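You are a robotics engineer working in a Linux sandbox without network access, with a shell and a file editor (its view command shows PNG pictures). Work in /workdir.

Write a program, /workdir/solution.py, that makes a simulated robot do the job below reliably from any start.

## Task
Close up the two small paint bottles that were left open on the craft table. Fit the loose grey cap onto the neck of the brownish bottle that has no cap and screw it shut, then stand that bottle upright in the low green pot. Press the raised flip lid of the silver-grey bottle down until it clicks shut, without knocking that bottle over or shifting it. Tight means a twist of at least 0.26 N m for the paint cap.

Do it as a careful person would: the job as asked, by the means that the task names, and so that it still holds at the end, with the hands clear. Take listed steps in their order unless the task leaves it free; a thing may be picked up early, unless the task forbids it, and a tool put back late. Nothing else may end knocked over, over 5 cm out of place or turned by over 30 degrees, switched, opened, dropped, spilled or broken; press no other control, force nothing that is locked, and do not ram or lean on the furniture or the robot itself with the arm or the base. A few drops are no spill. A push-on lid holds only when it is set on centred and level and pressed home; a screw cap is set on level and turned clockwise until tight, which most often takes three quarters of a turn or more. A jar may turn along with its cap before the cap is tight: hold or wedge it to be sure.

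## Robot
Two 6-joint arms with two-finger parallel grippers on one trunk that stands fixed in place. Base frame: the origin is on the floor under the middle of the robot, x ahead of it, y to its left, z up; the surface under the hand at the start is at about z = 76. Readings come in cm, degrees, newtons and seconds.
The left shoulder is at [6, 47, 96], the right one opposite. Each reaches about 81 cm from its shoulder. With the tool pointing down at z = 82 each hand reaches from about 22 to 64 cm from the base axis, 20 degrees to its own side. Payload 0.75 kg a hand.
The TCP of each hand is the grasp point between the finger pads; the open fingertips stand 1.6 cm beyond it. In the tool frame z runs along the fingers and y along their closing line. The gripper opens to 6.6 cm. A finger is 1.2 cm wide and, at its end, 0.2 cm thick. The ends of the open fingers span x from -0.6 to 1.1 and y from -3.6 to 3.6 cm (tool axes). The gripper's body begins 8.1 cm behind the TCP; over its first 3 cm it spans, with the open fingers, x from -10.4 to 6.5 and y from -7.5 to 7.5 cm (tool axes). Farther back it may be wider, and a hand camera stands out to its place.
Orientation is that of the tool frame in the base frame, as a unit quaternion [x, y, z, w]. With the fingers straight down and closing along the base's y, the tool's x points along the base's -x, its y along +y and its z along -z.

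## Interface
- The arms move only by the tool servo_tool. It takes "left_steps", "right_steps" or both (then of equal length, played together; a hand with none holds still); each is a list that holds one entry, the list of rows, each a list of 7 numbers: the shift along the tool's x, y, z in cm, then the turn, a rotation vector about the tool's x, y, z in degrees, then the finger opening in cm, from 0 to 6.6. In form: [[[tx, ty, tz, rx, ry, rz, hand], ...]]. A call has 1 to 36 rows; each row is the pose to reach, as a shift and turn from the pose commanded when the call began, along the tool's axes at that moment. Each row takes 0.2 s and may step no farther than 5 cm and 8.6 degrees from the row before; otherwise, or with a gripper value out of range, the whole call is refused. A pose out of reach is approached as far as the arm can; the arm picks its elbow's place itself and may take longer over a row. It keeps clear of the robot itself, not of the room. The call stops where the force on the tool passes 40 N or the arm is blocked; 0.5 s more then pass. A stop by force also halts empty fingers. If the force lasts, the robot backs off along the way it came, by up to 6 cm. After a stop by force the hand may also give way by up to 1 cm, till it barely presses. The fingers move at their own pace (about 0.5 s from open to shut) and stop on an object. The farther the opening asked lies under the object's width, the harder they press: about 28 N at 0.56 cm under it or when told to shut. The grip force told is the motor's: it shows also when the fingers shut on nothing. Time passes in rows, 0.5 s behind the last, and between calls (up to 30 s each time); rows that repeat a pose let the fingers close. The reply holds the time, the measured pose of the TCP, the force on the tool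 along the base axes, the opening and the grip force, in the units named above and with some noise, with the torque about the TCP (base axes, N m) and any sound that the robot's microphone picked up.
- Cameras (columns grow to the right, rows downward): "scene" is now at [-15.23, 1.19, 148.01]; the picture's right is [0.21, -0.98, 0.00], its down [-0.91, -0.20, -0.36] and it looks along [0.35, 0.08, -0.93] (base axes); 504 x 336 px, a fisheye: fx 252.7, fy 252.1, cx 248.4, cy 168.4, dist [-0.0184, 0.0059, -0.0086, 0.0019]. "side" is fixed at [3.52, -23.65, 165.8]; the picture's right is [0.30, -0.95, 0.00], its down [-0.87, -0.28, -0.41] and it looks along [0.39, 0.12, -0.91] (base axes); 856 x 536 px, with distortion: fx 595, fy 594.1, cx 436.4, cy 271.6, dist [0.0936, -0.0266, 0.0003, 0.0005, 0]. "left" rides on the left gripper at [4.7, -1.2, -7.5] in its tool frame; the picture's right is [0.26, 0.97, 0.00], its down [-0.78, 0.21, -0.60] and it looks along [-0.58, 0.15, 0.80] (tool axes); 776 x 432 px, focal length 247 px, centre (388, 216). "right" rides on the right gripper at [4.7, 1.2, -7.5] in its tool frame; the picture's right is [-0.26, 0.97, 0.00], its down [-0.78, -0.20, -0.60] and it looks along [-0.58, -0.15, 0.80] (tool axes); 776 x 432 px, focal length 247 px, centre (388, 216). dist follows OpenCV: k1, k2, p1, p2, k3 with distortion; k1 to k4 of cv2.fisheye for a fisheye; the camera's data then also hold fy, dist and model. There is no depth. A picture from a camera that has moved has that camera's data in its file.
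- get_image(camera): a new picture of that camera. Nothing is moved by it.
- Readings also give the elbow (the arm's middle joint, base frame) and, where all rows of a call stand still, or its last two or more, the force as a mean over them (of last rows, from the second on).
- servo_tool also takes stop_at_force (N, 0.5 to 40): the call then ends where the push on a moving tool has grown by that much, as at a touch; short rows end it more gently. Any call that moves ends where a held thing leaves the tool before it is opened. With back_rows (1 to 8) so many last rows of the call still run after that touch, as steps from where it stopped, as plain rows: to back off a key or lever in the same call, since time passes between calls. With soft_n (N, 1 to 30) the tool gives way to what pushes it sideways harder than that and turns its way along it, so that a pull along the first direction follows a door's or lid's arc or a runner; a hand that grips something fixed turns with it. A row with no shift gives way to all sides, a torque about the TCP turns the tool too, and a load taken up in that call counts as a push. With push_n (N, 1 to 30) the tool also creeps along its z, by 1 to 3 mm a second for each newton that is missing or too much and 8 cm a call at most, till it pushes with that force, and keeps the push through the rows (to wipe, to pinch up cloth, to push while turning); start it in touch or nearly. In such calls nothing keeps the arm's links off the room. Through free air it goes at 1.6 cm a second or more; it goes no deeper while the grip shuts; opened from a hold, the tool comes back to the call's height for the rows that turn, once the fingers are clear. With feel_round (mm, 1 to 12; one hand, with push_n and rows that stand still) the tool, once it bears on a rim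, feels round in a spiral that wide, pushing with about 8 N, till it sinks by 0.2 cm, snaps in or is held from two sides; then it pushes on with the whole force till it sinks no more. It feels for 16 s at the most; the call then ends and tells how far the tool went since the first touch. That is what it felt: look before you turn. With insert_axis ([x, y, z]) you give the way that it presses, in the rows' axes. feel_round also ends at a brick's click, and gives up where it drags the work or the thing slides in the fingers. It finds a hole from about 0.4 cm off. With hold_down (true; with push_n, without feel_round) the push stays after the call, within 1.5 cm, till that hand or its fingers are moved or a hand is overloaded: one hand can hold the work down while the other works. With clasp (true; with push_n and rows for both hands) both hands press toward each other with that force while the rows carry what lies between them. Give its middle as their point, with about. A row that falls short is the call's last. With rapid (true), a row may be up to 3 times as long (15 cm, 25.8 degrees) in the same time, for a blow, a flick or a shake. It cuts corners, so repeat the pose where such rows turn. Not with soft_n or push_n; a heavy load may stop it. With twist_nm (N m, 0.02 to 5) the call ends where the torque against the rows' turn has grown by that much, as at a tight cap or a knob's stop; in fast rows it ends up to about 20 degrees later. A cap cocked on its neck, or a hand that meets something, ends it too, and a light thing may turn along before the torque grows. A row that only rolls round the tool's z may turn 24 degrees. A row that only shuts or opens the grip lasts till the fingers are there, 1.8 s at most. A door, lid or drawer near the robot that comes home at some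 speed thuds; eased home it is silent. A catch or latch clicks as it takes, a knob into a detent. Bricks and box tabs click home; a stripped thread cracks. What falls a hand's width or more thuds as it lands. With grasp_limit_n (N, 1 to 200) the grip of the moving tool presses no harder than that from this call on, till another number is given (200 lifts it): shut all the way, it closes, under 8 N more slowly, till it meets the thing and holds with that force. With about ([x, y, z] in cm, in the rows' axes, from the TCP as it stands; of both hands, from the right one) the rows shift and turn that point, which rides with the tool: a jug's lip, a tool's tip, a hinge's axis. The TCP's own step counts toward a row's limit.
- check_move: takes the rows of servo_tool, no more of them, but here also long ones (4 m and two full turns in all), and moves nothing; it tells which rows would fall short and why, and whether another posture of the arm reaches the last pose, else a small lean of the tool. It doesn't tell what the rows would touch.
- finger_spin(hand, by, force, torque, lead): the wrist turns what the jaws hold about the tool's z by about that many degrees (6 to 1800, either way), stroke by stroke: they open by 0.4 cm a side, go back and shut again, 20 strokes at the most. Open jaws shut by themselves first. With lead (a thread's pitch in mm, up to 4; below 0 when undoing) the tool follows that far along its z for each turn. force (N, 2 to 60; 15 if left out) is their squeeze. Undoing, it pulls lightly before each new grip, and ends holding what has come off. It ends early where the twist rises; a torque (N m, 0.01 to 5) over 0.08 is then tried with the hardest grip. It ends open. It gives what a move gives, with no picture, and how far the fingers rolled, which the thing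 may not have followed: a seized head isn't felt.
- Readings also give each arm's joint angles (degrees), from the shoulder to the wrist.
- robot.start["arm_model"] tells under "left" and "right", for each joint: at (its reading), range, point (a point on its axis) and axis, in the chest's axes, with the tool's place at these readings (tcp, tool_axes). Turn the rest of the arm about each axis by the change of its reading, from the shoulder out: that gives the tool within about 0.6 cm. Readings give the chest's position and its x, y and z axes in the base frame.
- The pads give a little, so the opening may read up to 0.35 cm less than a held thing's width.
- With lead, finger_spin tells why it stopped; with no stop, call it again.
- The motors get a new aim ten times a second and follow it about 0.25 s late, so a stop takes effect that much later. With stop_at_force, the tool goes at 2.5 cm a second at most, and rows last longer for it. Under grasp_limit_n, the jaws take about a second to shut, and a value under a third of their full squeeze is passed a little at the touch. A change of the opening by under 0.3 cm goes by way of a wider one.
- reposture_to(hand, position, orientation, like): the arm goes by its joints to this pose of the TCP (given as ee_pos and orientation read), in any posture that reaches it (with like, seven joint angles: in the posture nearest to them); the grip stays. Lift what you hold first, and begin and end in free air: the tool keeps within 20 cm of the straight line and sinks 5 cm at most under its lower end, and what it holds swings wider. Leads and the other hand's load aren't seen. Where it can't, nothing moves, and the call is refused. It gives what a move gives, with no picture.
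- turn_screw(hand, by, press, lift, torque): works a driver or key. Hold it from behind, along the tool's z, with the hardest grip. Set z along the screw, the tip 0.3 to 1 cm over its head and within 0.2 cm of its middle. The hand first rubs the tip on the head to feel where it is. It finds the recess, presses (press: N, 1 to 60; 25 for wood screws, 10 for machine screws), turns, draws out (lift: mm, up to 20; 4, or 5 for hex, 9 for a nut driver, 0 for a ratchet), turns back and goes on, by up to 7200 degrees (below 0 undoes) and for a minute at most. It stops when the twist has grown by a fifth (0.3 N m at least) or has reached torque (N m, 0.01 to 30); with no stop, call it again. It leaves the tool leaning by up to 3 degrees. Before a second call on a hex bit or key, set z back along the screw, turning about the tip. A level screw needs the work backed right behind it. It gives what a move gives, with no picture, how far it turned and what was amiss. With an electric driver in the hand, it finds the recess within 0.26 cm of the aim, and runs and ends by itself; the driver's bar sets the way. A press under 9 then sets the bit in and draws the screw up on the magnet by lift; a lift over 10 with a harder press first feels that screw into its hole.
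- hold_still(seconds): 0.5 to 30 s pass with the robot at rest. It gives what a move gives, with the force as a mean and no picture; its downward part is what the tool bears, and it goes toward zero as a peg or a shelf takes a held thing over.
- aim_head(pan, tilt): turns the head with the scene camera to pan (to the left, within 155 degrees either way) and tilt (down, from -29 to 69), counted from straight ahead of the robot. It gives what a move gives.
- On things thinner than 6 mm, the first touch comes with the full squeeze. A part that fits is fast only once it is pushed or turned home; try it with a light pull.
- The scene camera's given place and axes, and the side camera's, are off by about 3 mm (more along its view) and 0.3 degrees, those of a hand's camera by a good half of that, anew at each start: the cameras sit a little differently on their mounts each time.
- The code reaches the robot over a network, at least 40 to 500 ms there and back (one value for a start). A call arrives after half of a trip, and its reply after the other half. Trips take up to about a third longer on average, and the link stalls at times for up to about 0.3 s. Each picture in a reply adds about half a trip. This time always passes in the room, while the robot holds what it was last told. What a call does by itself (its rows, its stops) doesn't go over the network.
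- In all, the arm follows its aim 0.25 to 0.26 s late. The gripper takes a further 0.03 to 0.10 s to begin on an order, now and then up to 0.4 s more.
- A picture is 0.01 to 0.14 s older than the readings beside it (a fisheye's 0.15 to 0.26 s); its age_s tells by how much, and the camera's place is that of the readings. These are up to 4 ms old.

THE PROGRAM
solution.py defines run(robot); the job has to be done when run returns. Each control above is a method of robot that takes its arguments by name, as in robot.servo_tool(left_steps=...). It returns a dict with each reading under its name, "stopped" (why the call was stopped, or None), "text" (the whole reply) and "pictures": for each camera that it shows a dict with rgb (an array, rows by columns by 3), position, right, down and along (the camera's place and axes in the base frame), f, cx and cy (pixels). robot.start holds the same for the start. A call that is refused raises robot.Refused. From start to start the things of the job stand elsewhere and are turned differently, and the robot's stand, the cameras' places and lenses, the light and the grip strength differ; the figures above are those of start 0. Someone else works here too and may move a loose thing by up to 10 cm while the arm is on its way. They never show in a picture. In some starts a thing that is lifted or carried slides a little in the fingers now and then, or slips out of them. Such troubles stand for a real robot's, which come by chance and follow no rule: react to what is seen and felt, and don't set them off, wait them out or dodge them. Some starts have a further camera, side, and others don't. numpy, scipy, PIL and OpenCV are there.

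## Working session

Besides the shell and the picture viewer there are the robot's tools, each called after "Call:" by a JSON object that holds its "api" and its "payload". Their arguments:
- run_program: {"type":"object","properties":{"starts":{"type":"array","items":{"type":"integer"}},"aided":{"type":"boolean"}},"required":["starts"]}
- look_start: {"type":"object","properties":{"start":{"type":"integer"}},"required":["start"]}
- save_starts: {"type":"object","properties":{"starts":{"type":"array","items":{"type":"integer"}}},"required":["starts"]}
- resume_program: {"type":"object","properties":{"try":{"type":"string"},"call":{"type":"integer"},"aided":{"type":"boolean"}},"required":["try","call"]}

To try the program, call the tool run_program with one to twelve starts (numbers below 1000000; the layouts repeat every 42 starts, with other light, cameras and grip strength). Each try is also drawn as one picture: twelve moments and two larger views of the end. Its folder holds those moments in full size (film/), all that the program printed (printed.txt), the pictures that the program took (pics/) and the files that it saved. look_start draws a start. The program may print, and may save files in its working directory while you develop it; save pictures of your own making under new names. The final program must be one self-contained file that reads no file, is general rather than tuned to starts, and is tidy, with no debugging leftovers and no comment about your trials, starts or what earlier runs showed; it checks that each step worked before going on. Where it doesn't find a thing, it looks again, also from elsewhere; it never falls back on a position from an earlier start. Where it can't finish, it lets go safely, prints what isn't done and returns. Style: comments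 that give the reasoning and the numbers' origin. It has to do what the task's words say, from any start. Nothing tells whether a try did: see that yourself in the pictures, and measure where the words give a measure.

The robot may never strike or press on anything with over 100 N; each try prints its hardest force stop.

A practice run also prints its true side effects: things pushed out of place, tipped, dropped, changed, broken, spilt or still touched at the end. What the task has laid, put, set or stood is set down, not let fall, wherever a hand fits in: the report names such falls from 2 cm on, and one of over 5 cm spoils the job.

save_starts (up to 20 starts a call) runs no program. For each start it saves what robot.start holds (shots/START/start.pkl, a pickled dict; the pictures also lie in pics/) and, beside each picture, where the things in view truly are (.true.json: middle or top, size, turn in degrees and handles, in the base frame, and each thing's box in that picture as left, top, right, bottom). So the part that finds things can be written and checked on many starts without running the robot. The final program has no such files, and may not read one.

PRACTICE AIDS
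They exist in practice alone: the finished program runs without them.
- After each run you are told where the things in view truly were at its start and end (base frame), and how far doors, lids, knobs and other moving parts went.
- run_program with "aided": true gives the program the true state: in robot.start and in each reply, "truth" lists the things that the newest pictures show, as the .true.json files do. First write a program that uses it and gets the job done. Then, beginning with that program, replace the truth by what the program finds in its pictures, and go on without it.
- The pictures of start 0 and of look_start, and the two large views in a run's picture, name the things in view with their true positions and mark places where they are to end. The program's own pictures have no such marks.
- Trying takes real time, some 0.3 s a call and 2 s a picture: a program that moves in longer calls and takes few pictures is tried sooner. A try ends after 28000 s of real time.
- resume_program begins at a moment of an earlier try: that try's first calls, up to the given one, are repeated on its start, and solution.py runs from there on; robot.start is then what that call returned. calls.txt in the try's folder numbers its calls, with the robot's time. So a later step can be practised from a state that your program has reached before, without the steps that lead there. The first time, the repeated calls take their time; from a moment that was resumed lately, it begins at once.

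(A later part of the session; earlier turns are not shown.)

View /tmp/m.png

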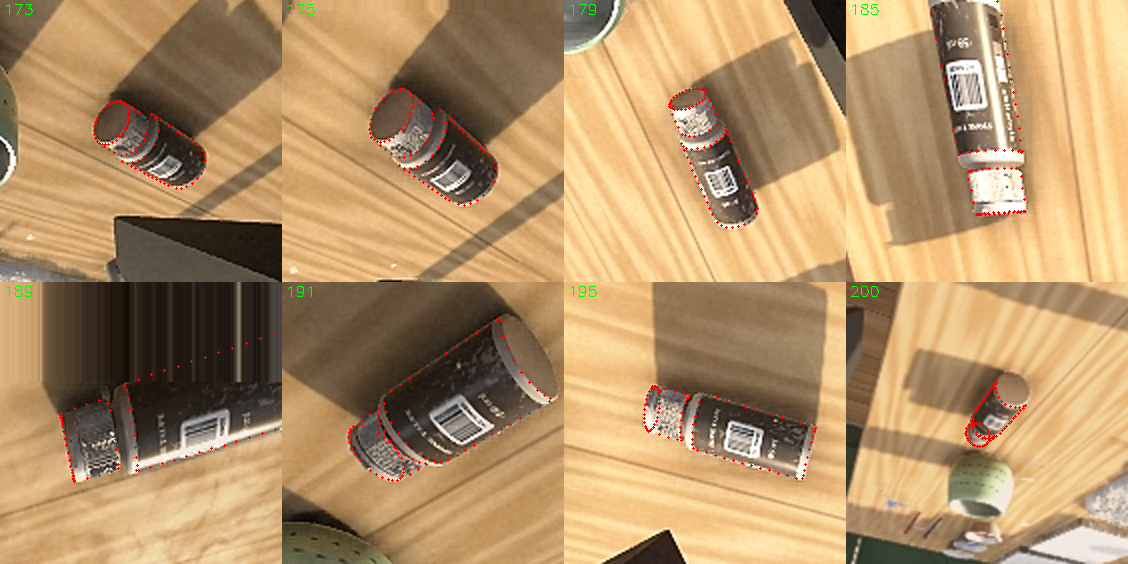

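```bash
cd /workdir && wc -l dev/p*.py && cat dev/mk.sh && cat dev/p1_motion.py
```

```text
  243 dev/p1_motion.py
  194 dev/p2_camera.py
  176 dev/p3_shapes.py
  629 dev/p4_job.py
 1242 total
cd /workdir/dev; cat p1_motion.py p2_camera.py p3_shapes.py p4_job.py "$@" dbg.py > ../solution.py; python -m py_compile ../solution.py
from collections import namedtuple
from functools import cached_property

import cv2
import numpy as np
from scipy import ndimage, sparse
from scipy.spatial.transform import Rotation

UP = np.array([0.0, 0.0, 1.0])
TABLE = 76.0        # height of the table top
OPEN = 6.6          # widest opening of a gripper
TIP = 1.6           # the fingertips stand this far beyond the TCP


class Trouble(Exception):
    """A step did not work; the text says what was seen or felt."""


# ---------------------------------------------------------------- geometry

def unit(v):
    return v / np.maximum(np.linalg.norm(v, axis=-1, keepdims=True), 1e-9)


def turn(rotvec):
    """Rotation matrix of a rotation vector in degrees."""
    return Rotation.from_rotvec(rotvec, degrees=True).as_matrix()


def rotvec(matrix):
    return Rotation.from_matrix(matrix).as_rotvec(degrees=True)


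def heading(azimuth):
    return turn(UP * azimuth)[:, 0]


def azimuth_of(v):
    return np.degrees(np.arctan2(v[1], v[0]))


def wrap(angle, period=360.0):
    return (angle + period / 2) % period - period / 2


def above(point, height):
    """The point at that height over the table, plumb with the given one."""
    return np.array([point[0], point[1], TABLE + height])


def apart(a, b):
    """Distance in the table's plane."""
    return np.linalg.norm(np.asarray(a)[..., :2] - np.asarray(b)[..., :2], axis=-1)


def tool_axes(azimuth, pitch=90.0):
    """Fingers toward the azimuth, dipped by the pitch, closing level, the camera underneath."""
    return turn(UP * azimuth) @ turn([0.0, 90.0 + pitch, 0.0])


# ---------------------------------------------------------------- the arms

class Link:
    """The robot together with its newest readings."""

    def __init__(self, robot):
        self.robot = robot
        self.readings = dict(robot.start)
        self.clicks = 0     # how many the microphone has picked up

    def call(self, control, **arguments):
        try:
            reply = getattr(self.robot, control)(**arguments)
        except self.robot.Refused as refusal:
            raise Trouble(str(refusal)) from refusal
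        self.readings.update(reply)
        self.clicks += "click" in str(reply.get("heard"))
        return reply


class Arm:
    """One arm, steered by where its tool truly is."""

    JOINTS = [0, 1, 3, 4, 5, 6]     # the third of the seven listed joints is a dummy
    # Friction: a joint follows only once its command leads it by about this many degrees
    # (half the dead band between command and reading, rounded down against overshoot).
    LEAD = np.array([0.08, 0.9, 0.35, 0.1, 0.1, 0.1])

    def __init__(self, link, side):
        self.link, self.side = link, side
        model = link.readings["arm_model"][side]
        chest = np.array(link.readings["chest position"])
        self.zero = np.array(model["at"])[self.JOINTS]
        self.limits = np.array(model["range"])[self.JOINTS]
        self.points = np.array(model["point"])[self.JOINTS] + chest
        self.axes = unit(np.array(model["axis"])[self.JOINTS])
        self.tcp = np.array(model["tcp"]) + chest
        self.tool = turn(rotvec(np.array(model["tool_axes"]).T))
        self.shoulder = self.points[1]
        self.offset = np.zeros(6)   # true joint angles less their readings
        self.mount = np.zeros(6)    # shift and turn of the camera on its mount
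        self.opening = OPEN

    def read(self, name):
        return np.array(self.link.readings[f"{self.side}_{name}"], float)

    def forward(self, q):
        """Place, axes and Jacobian (cm and degrees per degree) of the tool at joint angles q."""
        rot, shift, axes, points = np.eye(3), np.zeros(3), [], []
        for axis, point, step in zip(self.axes, self.points,
                                     turn(self.axes * (q - self.zero)[:, None])):
            axes.append(rot @ axis)
            points.append(rot @ point + shift)
            shift = shift + rot @ (point - step @ point)
            rot = rot @ step
        place = rot @ self.tcp + shift
        jacobian = np.hstack([np.radians(np.cross(axes, place - np.array(points))), axes]).T
        return place, rot @ self.tool, jacobian

    def inverse(self, place, axes, q):
        """Joint angles near q that give this pose, or None if it is out of reach."""
        for _ in range(40):
            now, now_axes, jacobian = self.forward(q)
            miss = np.r_[place - now, rotvec(axes @ now_axes.T)]
            if np.abs(miss).max() < 0.004:
                break
            step = np.linalg.solve(jacobian.T @ jacobian + 1e-4 * np.eye(6), jacobian.T @ miss)
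            q = q + step / max(1.0, np.abs(step).max() / 15)
        inside = np.all((q > self.limits[:, 0]) & (q < self.limits[:, 1]))
        return q if inside and np.abs(miss).max() < 0.1 else None

    def joints(self):
        """Joint readings, sharpened by the TCP's reading, which is rounded more finely."""
        q = self.read("joint angles")[self.JOINTS]
        place, _, jacobian = self.forward(q)
        return q + np.linalg.pinv(jacobian[:3], rcond=0.05) @ (self.read("ee_pos") - place)

    def pose(self):
        return self.forward(self.joints() + self.offset)[:2]

    def bearing(self, point):
        """Azimuth in which the arm stretches to reach the point."""
        return azimuth_of(point - self.shoulder)

    def rows(self, rows, openings=None, **options):
        """Play rows of servo_tool, by default with the present opening; returns why they stopped."""
        openings = np.broadcast_to(self.opening if openings is None else openings, len(rows))
        self.opening = openings[-1]
        steps = {f"{self.side}_steps": [np.c_[rows, openings].astype(float).tolist()]}
        return self.link.call("servo_tool", **steps, **options)["stopped"]

    def follow(self, path):
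        """Run through true joint angles, each joint's command leading it across its friction.

        The lead is taken back at the end, for under a standing lead the joints creep on.
        """
        for part in np.array_split(np.array(path) - self.offset, len(path) // 28 + 1):
            q, lead, aims = self.joints(), np.zeros(6), []
            start, start_axes, _ = self.forward(q)
            for target in part:
                lead = np.clip(lead + 8 * (target - q), -self.LEAD, self.LEAD)
                aims.append(target + lead)
                q = target
            poses = map(self.forward, aims + 2 * aims[-1:] + [q])
            stopped = self.rows([np.r_[(place - start) @ start_axes, rotvec(start_axes.T @ axes)]
                                 for place, axes, _ in poses])
            if stopped:
                raise Trouble(stopped)

    def line(self, place, axes, pace, q=None):
        """Joint angles along the straight way to a pose, pace cm or 6 degrees a row."""
        q = self.joints() + self.offset if q is None else q
        start, start_axes, _ = self.forward(q)
        swing = rotvec(axes @ start_axes.T)
        count = int(max(np.linalg.norm(place - start) / pace, np.linalg.norm(swing) / 6)) + 1
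        path = []
        for part in np.arange(1, count + 1) / count:
            q = self.inverse(start + part * (place - start), turn(part * swing) @ start_axes, q)
            if q is None:
                raise Trouble(f"the {self.side} arm does not reach {np.round(place)}")
            path.append(q)
        return path

    def move(self, place, axes=None, pace=3.0, within=None):
        """Go straight to a pose; with `within`, correct until the TCP is that close (cm)."""
        axes = self.pose()[1] if axes is None else axes
        for tried in range(5):
            self.follow(self.line(place, axes, pace))
            miss = np.linalg.norm(self.pose()[0] - place)
            if not within or miss < within:
                return
            if tried and miss > 1.0:
                raise Trouble(f"something holds the {self.side} hand up")

    def swing(self, place, axes):
        """Go to a pose by the joints, which passes the straight wrist where no line does."""
        start, q = self.joints() + self.offset, self.posture(place, axes)
        if q is None:
            raise Trouble(f"the {self.side} arm does not reach {np.round(place)}")
        path = [start]
        poses = [self.forward(start)]
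        for angles in np.linspace(start, q, 200):
            place, axes, _ = pose = self.forward(angles)
            if (np.linalg.norm(place - poses[-1][0]) > 2.5 or np.abs(angles - path[-1]).max() > 7
                    or np.linalg.norm(rotvec(axes @ poses[-1][1].T)) > 5):
                path.append(angles)
                poses.append(pose)
        self.follow(path[1:] + [q])

    def posture(self, place, axes):
        """Joint angles for a pose with the forearm rolled least, or None if out of reach."""
        waist = self.bearing(place) * self.axes[0, 2]
        found = [self.inverse(place, axes, np.array([waist, 25, 90, 0, wrist, 0.0]))
                 for wrist in (60, -30)]
        return min((q for q in found if q is not None), key=lambda q: abs(q[3]), default=None)

    def roll_to(self, azimuth):
        """The roll that brings a downward tool to tool_axes(azimuth)."""
        return wrap(azimuth_of(-self.pose()[1][:, 0]) - azimuth)

    def roll(self, angle, pace, **options):
        """Turn about the tool's z, clockwise seen from the wrist, by pace degrees a row."""
        angles = np.linspace(0, angle, int(abs(angle) / pace) + 2)[1:]
        return self.rows([[0, 0, 0, 0, 0, a] for a in [*angles, angle, angle]], **options)

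    def ease_off(self):
        """Drop the push that the soft joints have stored: a stop resets the command to the pose."""
        self.rows(np.outer(range(1, 8), [0, 0, 0.1, 0, 0, 0]), stop_at_force=0.5)

    def twist(self):
        """The torque against a clockwise turn of a downward tool."""
        return self.read("wrist_torque")[2]

    def gap(self):
        return float(self.read("finger_gap"))

    def shut(self):
        self.rows(np.zeros((4, 6)), 0.0)

    def open(self, opening=OPEN):
        """Open the fingers, in the smallest steps at first, so as not to drag a light thing."""
        openings = np.minimum(self.gap() + np.repeat([0, 0.35, 0.7, 1.05, OPEN], 2), opening)
        self.rows(np.zeros((len(openings), 6)), np.maximum(openings, 0))
```

```bash
cd /workdir && cat dev/p2_camera.py dev/p3_shapes.py
```

```text
# ---------------------------------------------------------------- pictures

# A finger's cross-sections as they show in its own camera: z, half width, thickness.
FINGER = [(1.7, 0.6, 0.35), (-3.0, 1.5, 2.7), (-3.6, 2.1, 4.0), (-5.0, 2.4, 4.6), (-8.0, 2.4, 4.6)]
FAINT = 0.035       # an edge of this contrast per pixel counts half; the wood's grain has less


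class View:
    """A picture and the true pose of the camera that took it."""

    def __init__(self, picture, arm=None):
        self.picture, self.arm = picture, arm
        self.rgb = np.ascontiguousarray(picture["rgb"], np.uint8)
        self.lens = [float(picture.get(key, picture["f"])) for key in ("f", "fy", "cx", "cy")]
        self.place = self.given_place = np.array(picture["position"], float)
        self.axes = self.given_axes = turn(rotvec(
            np.array([picture["right"], picture["down"], picture["along"]]).T))
        self.free = np.zeros(self.rgb.shape[:2], np.uint8)   # where no finger hides the room
        self.free[3:-3, 3:-3] = 1
        if arm:
            self.joints = arm.joints()
            self.gap = float(arm.read("finger_gap"))
            self.correct()
            self.mask_fingers()

    def true_pose(self, offset, mount):
        """The camera's place and axes, given the errors of the joints and of its mount."""
        read, read_axes, _ = self.arm.forward(self.joints)
        place, axes, _ = self.arm.forward(self.joints + offset)
        return (place + axes @ (read_axes.T @ (self.given_place - read) + mount[:3]),
                axes @ turn(mount[3:]) @ read_axes.T @ self.given_axes)

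    def correct(self, play=0.0):
        self.place, self.axes = self.true_pose(self.arm.offset + play, self.arm.mount)

    def mask_fingers(self):
        """Blank the two fingers, which are wedges from one cross-section to the next."""
        place, axes, _ = self.arm.forward(self.joints + self.arm.offset)
        for side in (-1, 1):
            corners = np.array([[(x, side * (self.gap / 2 + y), z)
                                 for x in (-half_width, half_width) for y in (0, thickness)]
                                for z, half_width, thickness in FINGER])
            pixels = self.project(place + corners @ axes.T).astype(np.int32)
            for front, back in zip(pixels, pixels[1:]):
                cv2.fillConvexPoly(self.free, cv2.convexHull(np.r_[front, back]), 0)
        self.free = cv2.erode(self.free, np.ones((5, 5), np.uint8))

    def pixels(self, u, v):
        """Pixels (column, row) of the rays with these slopes to the right and downward."""
        fx, fy, cx, cy = self.lens
        return np.stack([fx * u + cx, fy * v + cy], axis=-1)

    def project(self, points):
        """Pixels of points in the base frame."""
        x, y, z = np.moveaxis((points - self.place) @ self.axes, -1, 0)
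        return self.pixels(x / np.maximum(z, 0.1), y / np.maximum(z, 0.1))

    @cached_property
    def edge_maps(self):
        """Thin edges as (cos, sin) of twice their normal's angle, spread over 1, 2 and 3 pixels.

        On logarithms an edge is as strong in the shade as in the sun; steps of hue count
        double, since shadows make none. The maps are kept in bytes to save memory.
        """
        logs = cv2.GaussianBlur(np.log(self.rgb + np.float32(25)), (0, 0), 0.8)
        red, green, blue = cv2.split(logs)
        image = cv2.merge([(red + green + blue) / 3, 1.5 * (red - blue), 2 * green - red - blue])
        across, down = (cv2.Sobel(image, -1, *order, scale=1 / 8) for order in ((1, 0), (0, 1)))
        squared = ((across + 1j * down) ** 2).sum(axis=2)
        step = 2e4 * np.sqrt(squared)
        thin = cv2.Canny(np.int16(step.real), np.int16(step.imag), 1, 1, L2gradient=True)
        edges = (thin > 0) * self.free * squared / (np.abs(squared) + FAINT ** 2)
        edges = np.dstack([edges.real, edges.imag, np.abs(edges)]).astype(np.float32)
        maps = {}
        for blur in (1, 2, 3):
            spread = cv2.GaussianBlur(edges, (0, 0), blur) * blur * np.sqrt(2 * np.pi)
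            spread = spread / np.maximum(spread[..., 2:], 1) * [1, 1, 0]
            maps[blur] = np.uint8(np.rint(127 * (spread + 1))) * self.free[..., None]
        return maps

    def edges_at(self, pixels, blur):
        """The edge map's cos and sin at these pixels, and whether the room is in sight there."""
        cos, sin, free = cv2.split(sample(self.edge_maps[blur], pixels) / np.float32(127))
        return cos - free, sin - free, free


def sample(image, pixels, how=cv2.INTER_LINEAR):
    """Image values at an array of pixels (rows by columns by 2); zero outside the image."""
    return cv2.remap(image, np.clip(pixels, -9, 9999).astype(np.float32), None, how)


def table_grid(x_range, y_range, step):
    x, y = np.meshgrid(np.arange(*x_range, step), np.arange(*y_range, step), indexing="ij")
    return np.stack([x, y, np.full_like(x, TABLE)], axis=-1)


# ---------------------------------------------------------------- self-calibration

def table_features(view):
    """Marks in a picture, described as seen from straight above so that all views agree."""
    grid = table_grid((22, 88), (-62, 38), 0.1)
    pixels = view.project(grid)
    plan = sample(cv2.cvtColor(view.rgb, cv2.COLOR_RGB2GRAY), pixels, cv2.INTER_CUBIC)
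    mask = cv2.erode(sample(view.free, pixels, cv2.INTER_NEAREST), np.ones((15, 15), np.uint8))
    sift = cv2.SIFT_create(contrastThreshold=0.012)
    # The strongest mark of each 1.2 cm cell, so that they spread over the whole picture.
    cells = {(int(k.pt[0] / 12), int(k.pt[1] / 12)): k
             for k in sorted(sift.detect(plan, mask), key=lambda k: k.response) if k.size < 15}
    if len(cells) < 15:
        return None
    for key in cells.values():
        key.angle = 0
    keys, descriptors = sift.compute(plan, list(cells.values()))
    spots = np.array([(k.pt[1] - 0.25, k.pt[0] - 0.25, 0.0) for k in keys]) * 0.1 + grid[0, 0]
    return spots, (spots - view.place) @ view.axes, descriptors


def match_views(views):
    """Marks seen twice: the two views' numbers and the two rays in their cameras' axes."""
    features = [(i, f) for i, f in enumerate(map(table_features, views)) if f]
    numbers, rays = [], []
    for count, (i, (spots_i, rays_i, marks_i)) in enumerate(features):
        for j, (spots_j, rays_j, marks_j) in features[:count]:
            pairs = np.array([(best.queryIdx, best.trainIdx) for best, second
                              in cv2.BFMatcher().knnMatch(marks_i, marks_j, k=2)
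                              if best.distance < 0.75 * second.distance])
            if len(pairs) < 15:
                continue
            _, good = cv2.findHomography(spots_i[pairs[:, 0], :2], spots_j[pairs[:, 1], :2],
                                         cv2.RANSAC, 1.0)
            if good is not None and good.sum() >= 12:
                pairs = pairs[good[:, 0] > 0]
                numbers += [(i, j)] * len(pairs)
                rays += [(rays_i[a], rays_j[b]) for a, b in pairs]
    return np.array(numbers, int).reshape(-1, 2), np.array(rays).reshape(-1, 2, 3)


def ray_misses(origins, rays):
    """How far pairs of rays pass each other, in units of the 0.3 px that a mark is good for."""
    slopes = rays / rays[..., 2:]
    hits = origins + slopes * (TABLE + 0.5 - origins[..., 2:])
    noise = np.linalg.norm(hits - origins, axis=(1, 2))[:, None] * 0.3 / 247
    miss = (hits[:, 0, :2] - hits[:, 1, :2]) / noise
    spread = (slopes[:, 0, :2] - slopes[:, 1, :2]) / noise
    # Each mark takes the height that suits it best, within some 4 cm of the table.
    height = -(miss * spread).sum(1) / ((spread ** 2).sum(1) + 4.0 ** -2)
    return np.c_[miss + spread * height[:, None], height / 4.0]


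def calibrate(arms, views):
    """Find the joint and mount errors that make the rays to the same marks meet.

    Returns for each arm how many pairs of rays bear the result out.
    """
    numbers, rays = match_views(views)
    if len(numbers) < 100:
        return [0] * len(arms)
    # Expected sizes, from the robot's description: joints 2.5 degrees, mount 2 mm and 0.2
    # degrees; and for each picture a little flex of the joints.
    size = np.r_[np.tile([2.5] * 6 + [0.2] * 6, len(arms)),
                 np.tile([0.07] * 3 + [0.15] * 3, len(views))]
    slots = [np.r_[12 * arms.index(view.arm) + np.arange(12), 12 * len(arms) + 6 * k + np.arange(6)]
             for k, view in enumerate(views)]
    columns = np.repeat((6 * numbers[..., None] + np.arange(6)).reshape(-1, 12), 3, axis=0)
    errors = np.zeros(len(size))
    for tolerance in np.maximum(1.5, 40 * 0.55 ** np.arange(10)):
        places, axes = np.zeros((len(views), 3)), np.zeros((len(views), 3, 3))
        chain = np.zeros((6 * len(views), len(size)))   # how each error moves each camera
        for k, (view, slot) in enumerate(zip(views, slots)):
            own = np.r_[errors[slot[:6]] + errors[slot[12:]], errors[slot[6:12]]]
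            places[k], axes[k] = view.true_pose(own[:6], own[6:])
            for n, nudged in enumerate(own + 1e-3 * np.eye(12)):
                place, turned = view.true_pose(nudged[:6], nudged[6:])
                change = np.r_[place - places[k], rotvec(turned @ axes[k].T)] / 1e-3
                chain[6 * k:6 * k + 6, slot[n::12]] = change[:, None]
        origins, lines = places[numbers], np.einsum("nkij,nkj->nki", axes[numbers], rays)
        miss = ray_misses(origins, lines)
        slopes = np.stack([ray_misses(origins + d[:, :3], lines + np.cross(np.radians(d[:, 3:]), lines))
                           - miss for d in 1e-4 * np.eye(12).reshape(12, 2, 6)], axis=-1) / 1e-4
        # 0.3: the same mark comes up in many pairs. The rest fades false matches out.
        weight = 0.3 / np.sqrt(1 + (miss ** 2).sum(1, keepdims=True) / tolerance ** 2)
        system = sparse.csr_matrix(((slopes * weight[..., None]).ravel(), columns.ravel(),
                                    12 * np.arange(miss.size + 1)), (miss.size, len(chain)))
        errors -= np.linalg.solve(
            chain.T @ (system.T @ system).toarray() @ chain + np.diag(size ** -2.0),
            chain.T @ (system.T @ (miss * weight).ravel()) + errors / size ** 2)
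    for k, arm in enumerate(arms):
        arm.offset, arm.mount = errors[12 * k:12 * k + 12].reshape(2, 6)
    for view, slot in zip(views, slots):
        view.correct(errors[slot[12:]])
    met = numbers[np.linalg.norm(miss, axis=1) < 2].ravel()
    return [sum(views[k].arm is arm for k in met) for arm in arms]


# ---------------------------------------------------------------- shapes

Fit = namedtuple("Fit", "foot axis score")


def upright(axis):
    return axis[2] > 0.7


class Shape:
    """A solid of revolution, given by the edges that it shows in a picture.

    sides: (radius, from height, to height) of cylinders, which show two straight outlines.
    rings: (radius, height, part) of circles. Seen from above, a "top" shows whole, a "far"
    ring shows its far half and a "near" ring its near half; seen from below, all show the
    near half.
    """

    def __init__(self, name, radius, height, sides, rings, coloured=None):
        self.name, self.radius, self.height, self.coloured = name, radius, height, coloured
        arcs = {"top": range(-174, 180, 12), "near": range(-72, 73, 16), "far": range(108, 253, 16)}
        # Points on the edges: radius, height, angle from the side facing the camera, on a ring?
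        points = [(radius, height, angle, False) for radius, low, high in sides
                  for angle in (-90, 90) for height in np.arange(low + 0.3, high, 0.6)]
        points += [(radius, height, angle, True) for radius, height, part in rings
                   for angle in arcs[part]]
        radii, self.heights, angles, ring = np.float32(points).T
        cos, sin = np.cos(np.radians(angles)), np.sin(np.radians(angles))
        self.in_front = (np.abs(angles) < 75) | (ring == 0)
        # Both in the terms of `frame` in agreement. From close by, a cylinder looks as
        # wide as if it stood nearer by its radius squared over twice the distance.
        self.points = np.array([radii * cos, radii * sin, self.heights,
                                radii ** 2 / 2 * (1 - ring), np.ones_like(ring)])
        self.directions = np.array([-sin * ring, cos * ring, 1 - ring])

    def agreement(self, views, places, axes, blur):
        """For each pose, the share of the outline in sight that lies on edges of its direction."""
        met, seen = np.zeros((2, len(places)))
        for view in views:
            foot = (places - view.place) @ view.axes
            axis = np.broadcast_to(axes @ view.axes, foot.shape)
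            level = -(foot * axis).sum(1, keepdims=True)
            toward = -foot - level * axis
            distance = np.maximum(np.linalg.norm(toward, axis=1, keepdims=True), self.radius)
            toward = unit(toward)
            frame = np.float32([toward, np.cross(axis, toward), axis, toward / distance, foot]).T
            x, y, z = frame.copy() @ self.points
            dx, dy, dz = frame[..., :3].copy() @ self.directions
            u, v = x / np.maximum(z, 0.1), y / np.maximum(z, 0.1)
            du, dv = dx - u * dz, dy - v * dz
            cos, sin, free = view.edges_at(view.pixels(u, v), blur)
            shown = self.in_front | (level > self.heights)
            along = (cos * (dv * dv - du * du) - 2 * sin * du * dv) / (du * du + dv * dv + 1e-9)
            met += (along * shown).mean(axis=1)
            seen += (free * shown).mean(axis=1)
        return met / np.maximum(seen, 0.5 * np.sqrt(len(views)))

    def fit(self, views, foot, spread, axis=UP, tilt=0.0):
        """The pose near the given one that agrees best.

        spread (cm along x, y, z) and tilt (degrees about the middle) tell how far off the given
        pose may be. Random poses are tried, then more round the best, on ever sharper edges.
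        """
        size = np.r_[np.broadcast_to(spread, 3), [np.radians(tilt)] * 3]
        chance = np.random.default_rng(0)
        mean, root = np.zeros(6), np.eye(6)
        for blur, count in [(3, 4000)] + [(2, 600)] * 3 + [(1, 400)] * 6:
            tries = mean + chance.normal(size=(count, 6)) @ root
            axes = unit(axis + (tries * size)[:, 3:])
            feet = foot + (tries * size)[:, :3] + (axis - axes) * self.height / 2
            scores = self.agreement(views, feet, axes, blur)
            # Of poses that agree equally, those nearer to the given one come first.
            best = np.argsort(0.005 * (tries ** 2) @ (size > 0) - scores)[:40]
            mean = tries[best[0]]
            root = np.linalg.qr((tries[best] - mean) / np.sqrt(40), mode="r")
        return Fit(feet[best[0]], axes[best[0]], scores[best[0]])

    def resting(self, spot, axis):
        """Where its foot is if it rests on that spot of the table, on an end or on its side."""
        middle = self.height / 2 if abs(axis[2]) > 0.7 else self.radius
        return spot + middle * UP - axis * self.height / 2

    def search(self, views, directions):
        """The best pose on the table with its axis near one of these directions, or None."""
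        grid = table_grid(*IN_REACH, 0.4)
        parts = np.array_split(grid.reshape(-1, 3), grid.size // 2000 + 1)
        scores = np.array([
            np.hstack([self.agreement(views, self.resting(part, axis), axis, 2) for part in parts])
            for axis in directions]).reshape(-1, *grid.shape[:2])
        best, axes = scores.max(axis=0), np.array(directions)[scores.argmax(axis=0)]
        peaks = best == ndimage.maximum_filter(best, 9)
        first = np.argsort(-best[peaks])[:5]
        fits = [self.fit(views, self.resting(spot, axis), 0.3, axis, 0 if upright(axis) else 4)
                for spot, axis in zip(grid[peaks][first], axes[peaks][first])]
        return best_of(fit for fit in fits if fit.score > FOUND and self.coloured(views, fit))


def best_of(fits):
    return max(filter(None, fits), key=lambda fit: fit.score, default=None)


def colour(views, fit, radius, heights):
    """Median log colour of a cylinder round the fit's axis, on the side facing each camera."""
    samples = [np.zeros((1, 3))]
    for view in views:
        toward = unit(np.cross(np.cross(fit.axis, view.place - fit.foot), fit.axis))
        ring = turn(np.outer(range(-50, 51, 20), fit.axis)) @ toward * radius
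        pixels = view.project(fit.foot + ring + np.outer(heights, fit.axis)[:, None])
        samples.append(sample(view.rgb, pixels)[sample(view.free, pixels) > 0])
    return np.log(np.median(np.vstack(samples), axis=0) + 5)


def dark_label(views, fit):
    """The brown bottle's label is far darker than its shoulder; the silver one's is not."""
    return (colour(views, fit, 1.7, [4, 5, 6, 6.7]) - colour(views, fit, 1.6, [7.5]))[2] < -0.5


def grey_side(views, fit):
    red, _, blue = colour(views, fit, 1.4, [0.6, 1.1, 1.6])
    return red - blue < 9


def green_wall(views, fit):
    red, green, _ = colour(views, fit, 3.9, [4.5, 5.5])
    return green - red > -0.1


IN_REACH = (24, 64), (-60, 22)
SURE, FOUND, STILL_THERE = 0.5, 0.4, 0.3
BODY, FOOT, LABEL = (1.7, 0.2, 7.4), (1.65, 0.1, "near"), (1.7, 7.2, "near")
NECK, MOUTH = (1.05, 8.0, 9.4), (1.0, 9.4, "top")
BROWN = Shape("brown bottle", 1.7, 9.4, [BODY, NECK], [FOOT, LABEL, MOUTH], dark_label)
CAPPED = Shape("capped bottle", 1.7, 10.4, [BODY, (1.4, 8.1, 10.2)],
               [FOOT, LABEL, (1.4, 8.05, "near"), (1.36, 10.28, "top")], dark_label)
SILVER = Shape("silver bottle", 2.0, 13.0, [BODY, (1.4, 8.1, 9.7)],
               [FOOT, (1.4, 8.05, "near"), (1.4, 9.7, "near")],
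               lambda views, fit: not dark_label(views, fit))
CAP = Shape("cap", 1.5, 2.3, [(1.4, 0.0, 2.2)], [(1.4, 0.0, "near"), (1.36, 2.23, "top")], grey_side)
POT = Shape("green pot", 4.3, 6.4, [], [(3.4, 6.55, "top")], green_wall)
POT_FROM_ABOVE = Shape("green pot", 4.3, 6.4, [],
                       [(3.25, 6.45, "near"), (3.6, 6.4, "near"), (4.15, 3.0, "near")])
OPENING = Shape("bottle's neck", 1.7, 9.4, [NECK], [LABEL, MOUTH])
COLLAR = Shape("silver bottle", 1.7, 9.7, [(1.4, 8.1, 9.7)],
               [FOOT, (1.4, 8.05, "near"), (1.4, 9.7, "near")])
LID = Shape("flip lid", 1.4, 0.6, [], [(1.36, 0.27, "top"), (1.36, -0.27, "near")])


def lid_pose(sightings, azimuths=range(0, 360, 6)):
    """Azimuth of the flip lid's hinge and the lid's angle, from (view, bottle's foot) pairs."""
    azimuths, angles = (a.ravel() for a in np.meshgrid(azimuths, range(0, 151, 6)))
    out = turn(np.outer(azimuths, UP))[..., 0]
    cos, sin = np.cos(np.radians(angles))[:, None], np.sin(np.radians(angles))[:, None]
    normals = sin * out + cos * UP
    # The hinge lies 9.7 cm high and 1.47 cm off the axis; the lid is 0.56 cm thick.
    middles = 9.7 * UP + 1.47 * (out - cos * out + sin * UP) + 0.28 * normals
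    scores = 0
    for view, foot in sightings:
        facing = np.sign(((view.place - foot - middles) * normals).sum(-1, keepdims=True))
        scores += LID.agreement([view], foot + middles, facing * normals, 2)
    return azimuths[scores.argmax()], angles[scores.argmax()]


def cap_pose(views, fit):
    """Foot and axis of a cap. Its outline is alike both ways round, but its open end is dark."""
    side = colour(views, fit, 1.4, [0.6, 1.1, 1.6]).mean()
    top = fit.foot + CAP.height * fit.axis
    votes = 0
    for view in views:
        for sign, end in ((1, top), (-1, fit.foot)):
            pixels = view.project(end + 0.4 * np.cross(fit.axis, [np.eye(3), -np.eye(3)]))
            if sign * unit(view.place - end) @ fit.axis > 0.3 and sample(view.free, pixels).all():
                dark = np.log(np.median(sample(view.rgb, pixels)) + 5) < side - 0.4
                votes += -sign if dark else sign
    return (fit.foot, fit.axis) if votes >= 0 else (top, -fit.axis)
```

```bash
cd /workdir && sed -n 1,330p dev/p4_job.py
```

```text
# ---------------------------------------------------------------- looking and handling

# Poses of the TCP: x, y, height over the table, azimuth, pitch. Those of the survey cover the
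# table in reach and turn every joint by a different amount, so that its error stands out.
SURVEY = {
    "right": [(32, -42, 20, 40, 50), (36, -38, 20, 40, 50), (40, -48, 20, 30, 110),
              (38, -34, 24, 70, 110), (40, -34, 24, 20, 110), (50, -40, 24, -30, 110),
              (50, -22, 20, -90, 110), (34, -30, 20, -30, 60), (28, -20, 20, -10, 50),
              (36, 0, 20, -20, 60), (30, 2, 20, 50, 60), (36, -8, 24, 20, 100),
              (34, -28, 24, 20, 90)],
    "left": [(30, 20, 20, -90, 60), (48, 20, 20, -90, 50), (32, 6, 20, -90, 100),
             (30, -6, 20, -30, 70), (28, -4, 20, 10, 40), (36, 6, 24, -20, 100),
             (44, 10, 29, 70, 110)]}
PARK = {"right": (32, -38, 22, 10, 85), "left": (30, 26, 24, -40, 70)}
CLEAR = 17.0        # with the TCP this high, the fingertips pass 2 cm over the raised lid
# The left hand holds a bottle high on its body, nearly level, to leave room above it.
HOLD_HEIGHT, HOLD_PITCH = 5.6, 12.5
# Height of the TCP over a thing's foot; on a cap the fingertips stay just over its lower edge.
GRASP_HEIGHT = {BROWN: 6.5, CAP: 2.0, CAPPED: 10.1}
BODY_GAP, CAP_GAP = 3.2, 2.65   # what the fingers read on a bottle's body and on a cap
WORK_SPOT = (35, -9)    # here the right hand reaches from straight above, the left from the side
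SPARE_SPOT = (38, -22)  # well within the right hand's reach, and off the left hand's way

# A gripper as balls (x, y, z, radius in tool axes): fingers and their rail, camera, motor, wrist.
HAND = np.array(
    [(0, side * y, z, radius) for side in (-1, 1) for y, z, radius in
     [(3.6, 1, 0.7), (4.1, -1, 1.2), (4.8, -3.2, 1.9), (5.2, -5.8, 2.3),
      (5.6, -10, 2.2), (2, -10, 2.2)]]
    + [(4.5, 0, -9, 2.3), (-8.5, 0, -12, 2.9), (-4.5, 0, -12, 2.5)]
    + [(0, 0, z, 4) for z in (-14, -20, -26)])


def hand_balls(places, axes):
    """The balls of a hand at all these places of its TCP."""
    return np.vstack([np.c_[place + HAND[:, :3] @ axes.T, HAND[:, 3]] for place in places])


def gap_between(balls, others):
    distances = np.linalg.norm(balls[:, None, :3] - others[:, :3], axis=-1)
    return (distances - balls[:, None, 3] - others[:, 3]).min()


def hover(place, axes):
    """From where a steep hand comes down to a place: along its fingers, for up to 8 cm."""
    rise = max(TABLE + CLEAR - place[2], 0)
    return place + rise * UP + max(rise / axes[2, 2], -8) * axes[:, 2] * [1, 1, 0]


def way_down(place, axes):
    return np.linspace(hover(place, axes), place, 4)


class Places(dict):
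    """Where the foot of each thing was seen last."""

    def __missing__(self, thing):
        raise Trouble(f"the {thing.name} is not to be found")


class Worker:
    """Both arms and what they know of the table. The right hand carries, the left one holds."""

    def __init__(self, robot):
        self.link = Link(robot)
        self.left, self.right = Arm(self.link, "left"), Arm(self.link, "right")
        self.calibrated = False
        self.surveys = 0
        self.at = Places()
        self.fallen = {}        # the axis of each thing that does not stand upright
        self.load = None        # the thing in the right hand,
        self.seat = None        # its foot and axis in the tool's frame,
        self.grasp_axes = None  # and the tool's axes when it was picked up

    # ------------------------------------------------------------ looking

    def look(self, arm):
        return View(self.link.call("get_image", camera=arm.side)["pictures"][arm.side], arm)

    def survey(self):
        """Pictures of the table by both hands, from other places than the time before."""
        shift = (0, 2, -2)[self.surveys % 3]
        self.surveys += 1
        views = []
        self.park(self.left)
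        for arm in (self.right, self.left):
            for x, y, height, azimuth, pitch in SURVEY[arm.side]:
                arm.move(above((x - abs(shift), y), height + abs(shift)),
                         tool_axes(azimuth + 5 * shift, pitch))
                views.append(self.look(arm))
            self.park(arm)
        if not self.calibrated and min(calibrate([self.left, self.right], views)) < 200:
            raise Trouble("too few marks on the table show to calibrate the arms")
        self.calibrated = True
        return views

    @staticmethod
    def refit(view, shape, foot, spread=0.4, axis=UP, tilt=0.0):
        """The pose of a thing that is expected there; it must show, or it has been moved."""
        fit = shape.fit([view], foot, spread, axis, tilt)
        if fit.score < STILL_THERE:
            raise Trouble(f"the {shape.name} does not show where it should be")
        return fit

    def note(self, thing, foot, axis):
        self.at[thing], self.fallen[thing] = foot, axis
        if upright(axis):
            del self.fallen[thing]

    def sight(self, arm, thing, shape=None):
        """Measure a thing's place anew; each arm does so itself, as they differ by 2 to 7 mm."""
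        view = self.look(arm)
        fit = self.refit(view, shape or thing, self.at[thing], [0.4, 0.4, 0.2],
                         self.fallen.get(thing, UP), 3.0 * (thing in self.fallen))
        if apart(fit.foot, self.at[thing]) > 1.3:
            raise Trouble(f"the {thing.name} is no longer where it was")
        self.note(thing, fit.foot, fit.axis)
        return view, fit.foot

    # ------------------------------------------------------------ room to move

    def room(self, balls, but):
        """How far these balls stay from all things but one, each taken as a cylinder."""
        gaps = [np.hypot(np.maximum(apart(balls, foot) - thing.radius, 0),
                         np.maximum(balls[:, 2] - foot[2] - thing.height, 0)) - balls[:, 3]
                for thing, foot in self.at.items() if thing is not but]
        return np.min(gaps, initial=np.inf)

    def room_at(self, thing, places, axes):
        """The right hand's room as it comes down to these places; -inf if out of its reach."""
        way = np.vstack([way_down(place, axes) for place in places])
        # 1.5 cm of reach stay in hand, and the wrist stays off its stops and its straight pose.
        for place in way + 1.5 * heading(self.right.bearing(places[0])):
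            q = self.right.posture(place, axes)
            if q is None or abs(q[3]) > 70 or q[4] < 15 or abs(q[5]) > 140:
                return -np.inf
        balls, (left, left_axes) = hand_balls(way, axes), self.left.pose()
        return min(self.room(balls, thing), gap_between(balls, hand_balls([left], left_axes)) + 1.5)

    def roomy_axes(self, thing, places, choices):
        """The first choice of axes that leaves 1.5 cm of room, else the one that leaves most."""
        rooms = []
        for axes in choices:
            rooms.append(self.room_at(thing, places, axes))
            if rooms[-1] >= 1.5:
                break
        if max(rooms) < 0:
            raise Trouble(f"the right hand cannot get at the {thing.name}")
        return choices[np.argmax(rooms)]

    def fan(self, place, pitches):
        """Choices of axes for the right hand at a place, those in line with the arm first."""
        return [tool_axes(self.right.bearing(place) + aside, pitch)
                for pitch in pitches for aside in (0, -20, 20, -40, 40, -65, 65, -90)]

    def hurdle(self, thing, start, goal):
        """Height of the tallest thing in the way of one that is carried from start to goal."""
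        way = np.linspace(start, goal, 25)
        return max((other.height for other, foot in self.at.items() if other is not thing
                    and apart(way, foot).min() < thing.radius + other.radius + 0.8), default=0)

    def free_spot(self, thing, wish, hand):
        """A spot near the wish with room for the thing and for the balls hand(spot)."""
        def cost(spot):
            balls = np.vstack([hand(spot)] + [np.r_[spot + height * UP, 4.5] for height in (2, 12)])
            return (0.06 * apart(spot, wish) + 0.15 * self.hurdle(thing, self.at[thing], spot)
                    - min(self.room(balls, thing), 4))
        return min((above((wish[0] + x, wish[1] + y), 0.2)
                    for x in (-2, 0, 3) for y in range(-8, 13, 2)), key=cost)

    # ------------------------------------------------------------ empty hands

    def withdraw(self, arm):
        """Draw an open hand back along its fingers and up, clear of the things."""
        place, axes = arm.pose()
        if arm.joints()[4] < 0:     # a wrist that is bent upward has to swing through straight
            azimuth = azimuth_of(axes[:, 2])
            arm.move(place - 5 * axes[:, 2], pace=1.5)
            place = place - 9 * heading(azimuth)
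            arm.move(above(place, max(place[2] - TABLE, 10.5)))
            arm.swing(above(place, 19), tool_axes(azimuth, 55))
        elif place[2] < TABLE + CLEAR - 1:
            arm.move(hover(place, axes), pace=1.5)

    def park(self, arm):
        if arm.opening != OPEN:
            arm.open()
        self.withdraw(arm)
        x, y, height, azimuth, pitch = PARK[arm.side]
        arm.move(above((x, y), height), tool_axes(azimuth, pitch))

    @staticmethod
    def close_on(arm, thing, gap):
        arm.shut()
        if abs(arm.gap() - gap) > 0.45:
            raise Trouble(f"the fingers shut to {arm.gap():.1f} cm, not on the {thing.name}")

    def holding_balls(self, foot):
        """The left hand on its way to hold a bottle that stands there."""
        axes = tool_axes(self.left.bearing(foot), HOLD_PITCH)
        return hand_balls(foot + HOLD_HEIGHT * UP - np.outer([0, 3, 6, 9], axes[:, 2]), axes)

    def hold(self, thing):
        """Grip a bottle from the side with the left hand; returns the sightings on the way."""
        if self.room(self.holding_balls(self.at[thing]), thing) < 0:
            raise Trouble(f"the left hand cannot get at the {thing.name}")
        left = self.left
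        azimuth = left.bearing(self.at[thing])
        axes = tool_axes(azimuth, HOLD_PITCH)
        start = self.at[thing] - 9 * heading(azimuth)
        left.move(above(start, 19), tool_axes(azimuth, 55))
        sightings = [self.sight(left, thing)]
        left.swing(above(start, 10.5), axes)
        for back, within in ((4.0, 0.4), (0.2, 0.15)):
            sightings.append(self.sight(left, thing))
            # A single picture may take the shoulder for the label's edge, 3 mm lower.
            floor = np.median([foot[2] for _, foot in sightings]) - TABLE
            grasp = above(self.at[thing], floor + HOLD_HEIGHT)
            left.move(grasp - back * axes[:, 2], axes, 1.2, within)
        self.close_on(left, thing, BODY_GAP)
        return sightings

    # ------------------------------------------------------------ carrying

    def grasp_point(self, thing):
        """Where the TCP goes; on what has fallen, so low that the fingertips just miss the table."""
        if thing in self.fallen:
            along = CAP.height / 2 if thing is CAP else HOLD_HEIGHT
            return above(self.at[thing] + along * self.fallen[thing], TIP + 0.5)
        return self.at[thing] + GRASP_HEIGHT[thing] * UP

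    def pick(self, thing, axes):
        """Grip a thing with the right hand, looking twice on the way down."""
        right = self.right
        right.move(hover(self.grasp_point(thing), axes), axes)
        for back, within in ((4.0, 0.4), (0.0, 0.15)):
            self.sight(right, thing)
            right.move(self.grasp_point(thing) - back * axes[:, 2], axes, 1.5, within)
        place, tool = right.pose()
        by_cap = thing is CAP or (thing is CAPPED and thing not in self.fallen)
        self.close_on(right, thing, CAP_GAP if by_cap else BODY_GAP)
        self.load, self.grasp_axes = thing, axes
        self.seat = (self.at[thing] - place) @ tool, self.fallen.get(thing, UP) @ tool

    def load_pose(self):
        place, axes = self.right.pose()
        return place + axes @ self.seat[0], axes @ self.seat[1]

    def loaded(self):
        return self.load is not None and self.right.gap() > 1.5

    def check_load(self):
        """Look how the load sits, as it may slide down in the fingers; returns the picture."""
        if not self.loaded():
            raise Trouble(f"the {self.load.name} has slipped out")
        view = self.look(self.right)
        foot, axis = self.load_pose()
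        fit = self.refit(view, self.load, foot, [0.3, 0.3, 0.6], axis, 3.0)
        place, axes = self.right.pose()
        self.seat = (fit.foot - place) @ axes, fit.axis @ axes
        return view

    def bring(self, foot, axes=None, pace=1.5, within=None):
        """Move the load's foot there, and right a load that leans by more than a fit's 5 mm."""
        axes = self.right.pose()[1] if axes is None else axes
        lean = np.cross(axes @ self.seat[1], UP)
        if self.load not in self.fallen and np.linalg.norm(lean) * self.load.height > 0.5:
            axes = turn(np.degrees(lean)) @ axes
        self.right.move(foot - axes @ self.seat[0], axes, pace, within)

    def carry(self, goal, axes):
        """Take the load over the goal, as low as is safe in case it slips."""
        start = self.load_pose()[0] * [1, 1, 0] + goal * UP
        way = np.linspace(start, goal, 25) - axes @ self.seat[0]
        # 1.8 cm: a slide in the fingers of about 1 cm, and the arm's sag.
        lift = (self.hurdle(self.load, start, goal) + 1.8) * UP
        while self.room(hand_balls(way + lift, axes), self.load) < 0.5:
            lift += UP
        self.bring(start + lift, within=0.3)
        self.check_load()
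        self.bring(goal + lift, axes)
        self.check_load()

    def put_down(self, foot, axes=None, look=True):
        """Set the load down, 2.5 mm deeper than needed so that it bears, and draw back."""
        if look:
            self.bring(foot + 1.4 * UP, axes)
            self.check_load()
        self.bring(foot + 0.5 * UP, axes, 1.0, 0.2)
        self.bring(foot - 0.25 * UP, axes, 0.25)
        self.note(self.load, foot, self.load_pose()[1])
        self.load = None
        self.right.open()
        self.withdraw(self.right)

    def shift(self, thing, spot):
        """Move a standing thing to a spot. A leaning hand reaches farther than a plumb one."""
        ends = np.array([self.at[thing], spot]) + GRASP_HEIGHT[thing] * UP
        axes = self.roomy_axes(thing, ends[:1], self.fan(ends[0], (70, 60, 80, 50, 40)))
        self.pick(thing, axes)
        self.carry(spot, axes)
        self.put_down(spot, axes, look=False)
        self.sight(self.right, thing)

    def turn_up(self, thing):
        """Bring a fallen thing one regrasp nearer to standing.

        The hand grips it at a pitch of 110 degrees and levels out as far as its camera clears the
        table; a cap then settles the last 20 degrees by itself. Where that grip is out of reach,
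        the thing is only fetched nearer and laid crosswise to the arm.
        """
        right, axis, grasp = self.right, self.fallen[thing], self.grasp_point(thing)
        along = right.bearing(grasp) if upright(-axis) else azimuth_of(axis)
        choices = [tool_axes(along, 110)] + [tool_axes(along + half, pitch)
                                             for pitch in (90, 70, 50) for half in (0, 180)]
        axes = self.roomy_axes(thing, [grasp], choices)
        wish, flattest = (SPARE_SPOT, 40) if thing is CAP else (WORK_SPOT, 20)

        def turns(spot):
            bearing = right.bearing(spot)
            if axes is choices[0]:
                return [tool_axes(bearing, pitch) for pitch in np.linspace(110, flattest, 5)]
            return [turn(UP * wrap(bearing + 90 - along, 180)) @ axes]

        spot = self.free_spot(thing, wish, lambda spot: np.vstack(
            [hand_balls([spot + 3 * UP], turned) for turned in turns(spot)]))
        self.pick(thing, axes)
        first, *others = way = turns(spot)
        foot = thing.resting(spot, way[-1] @ self.seat[1])
```

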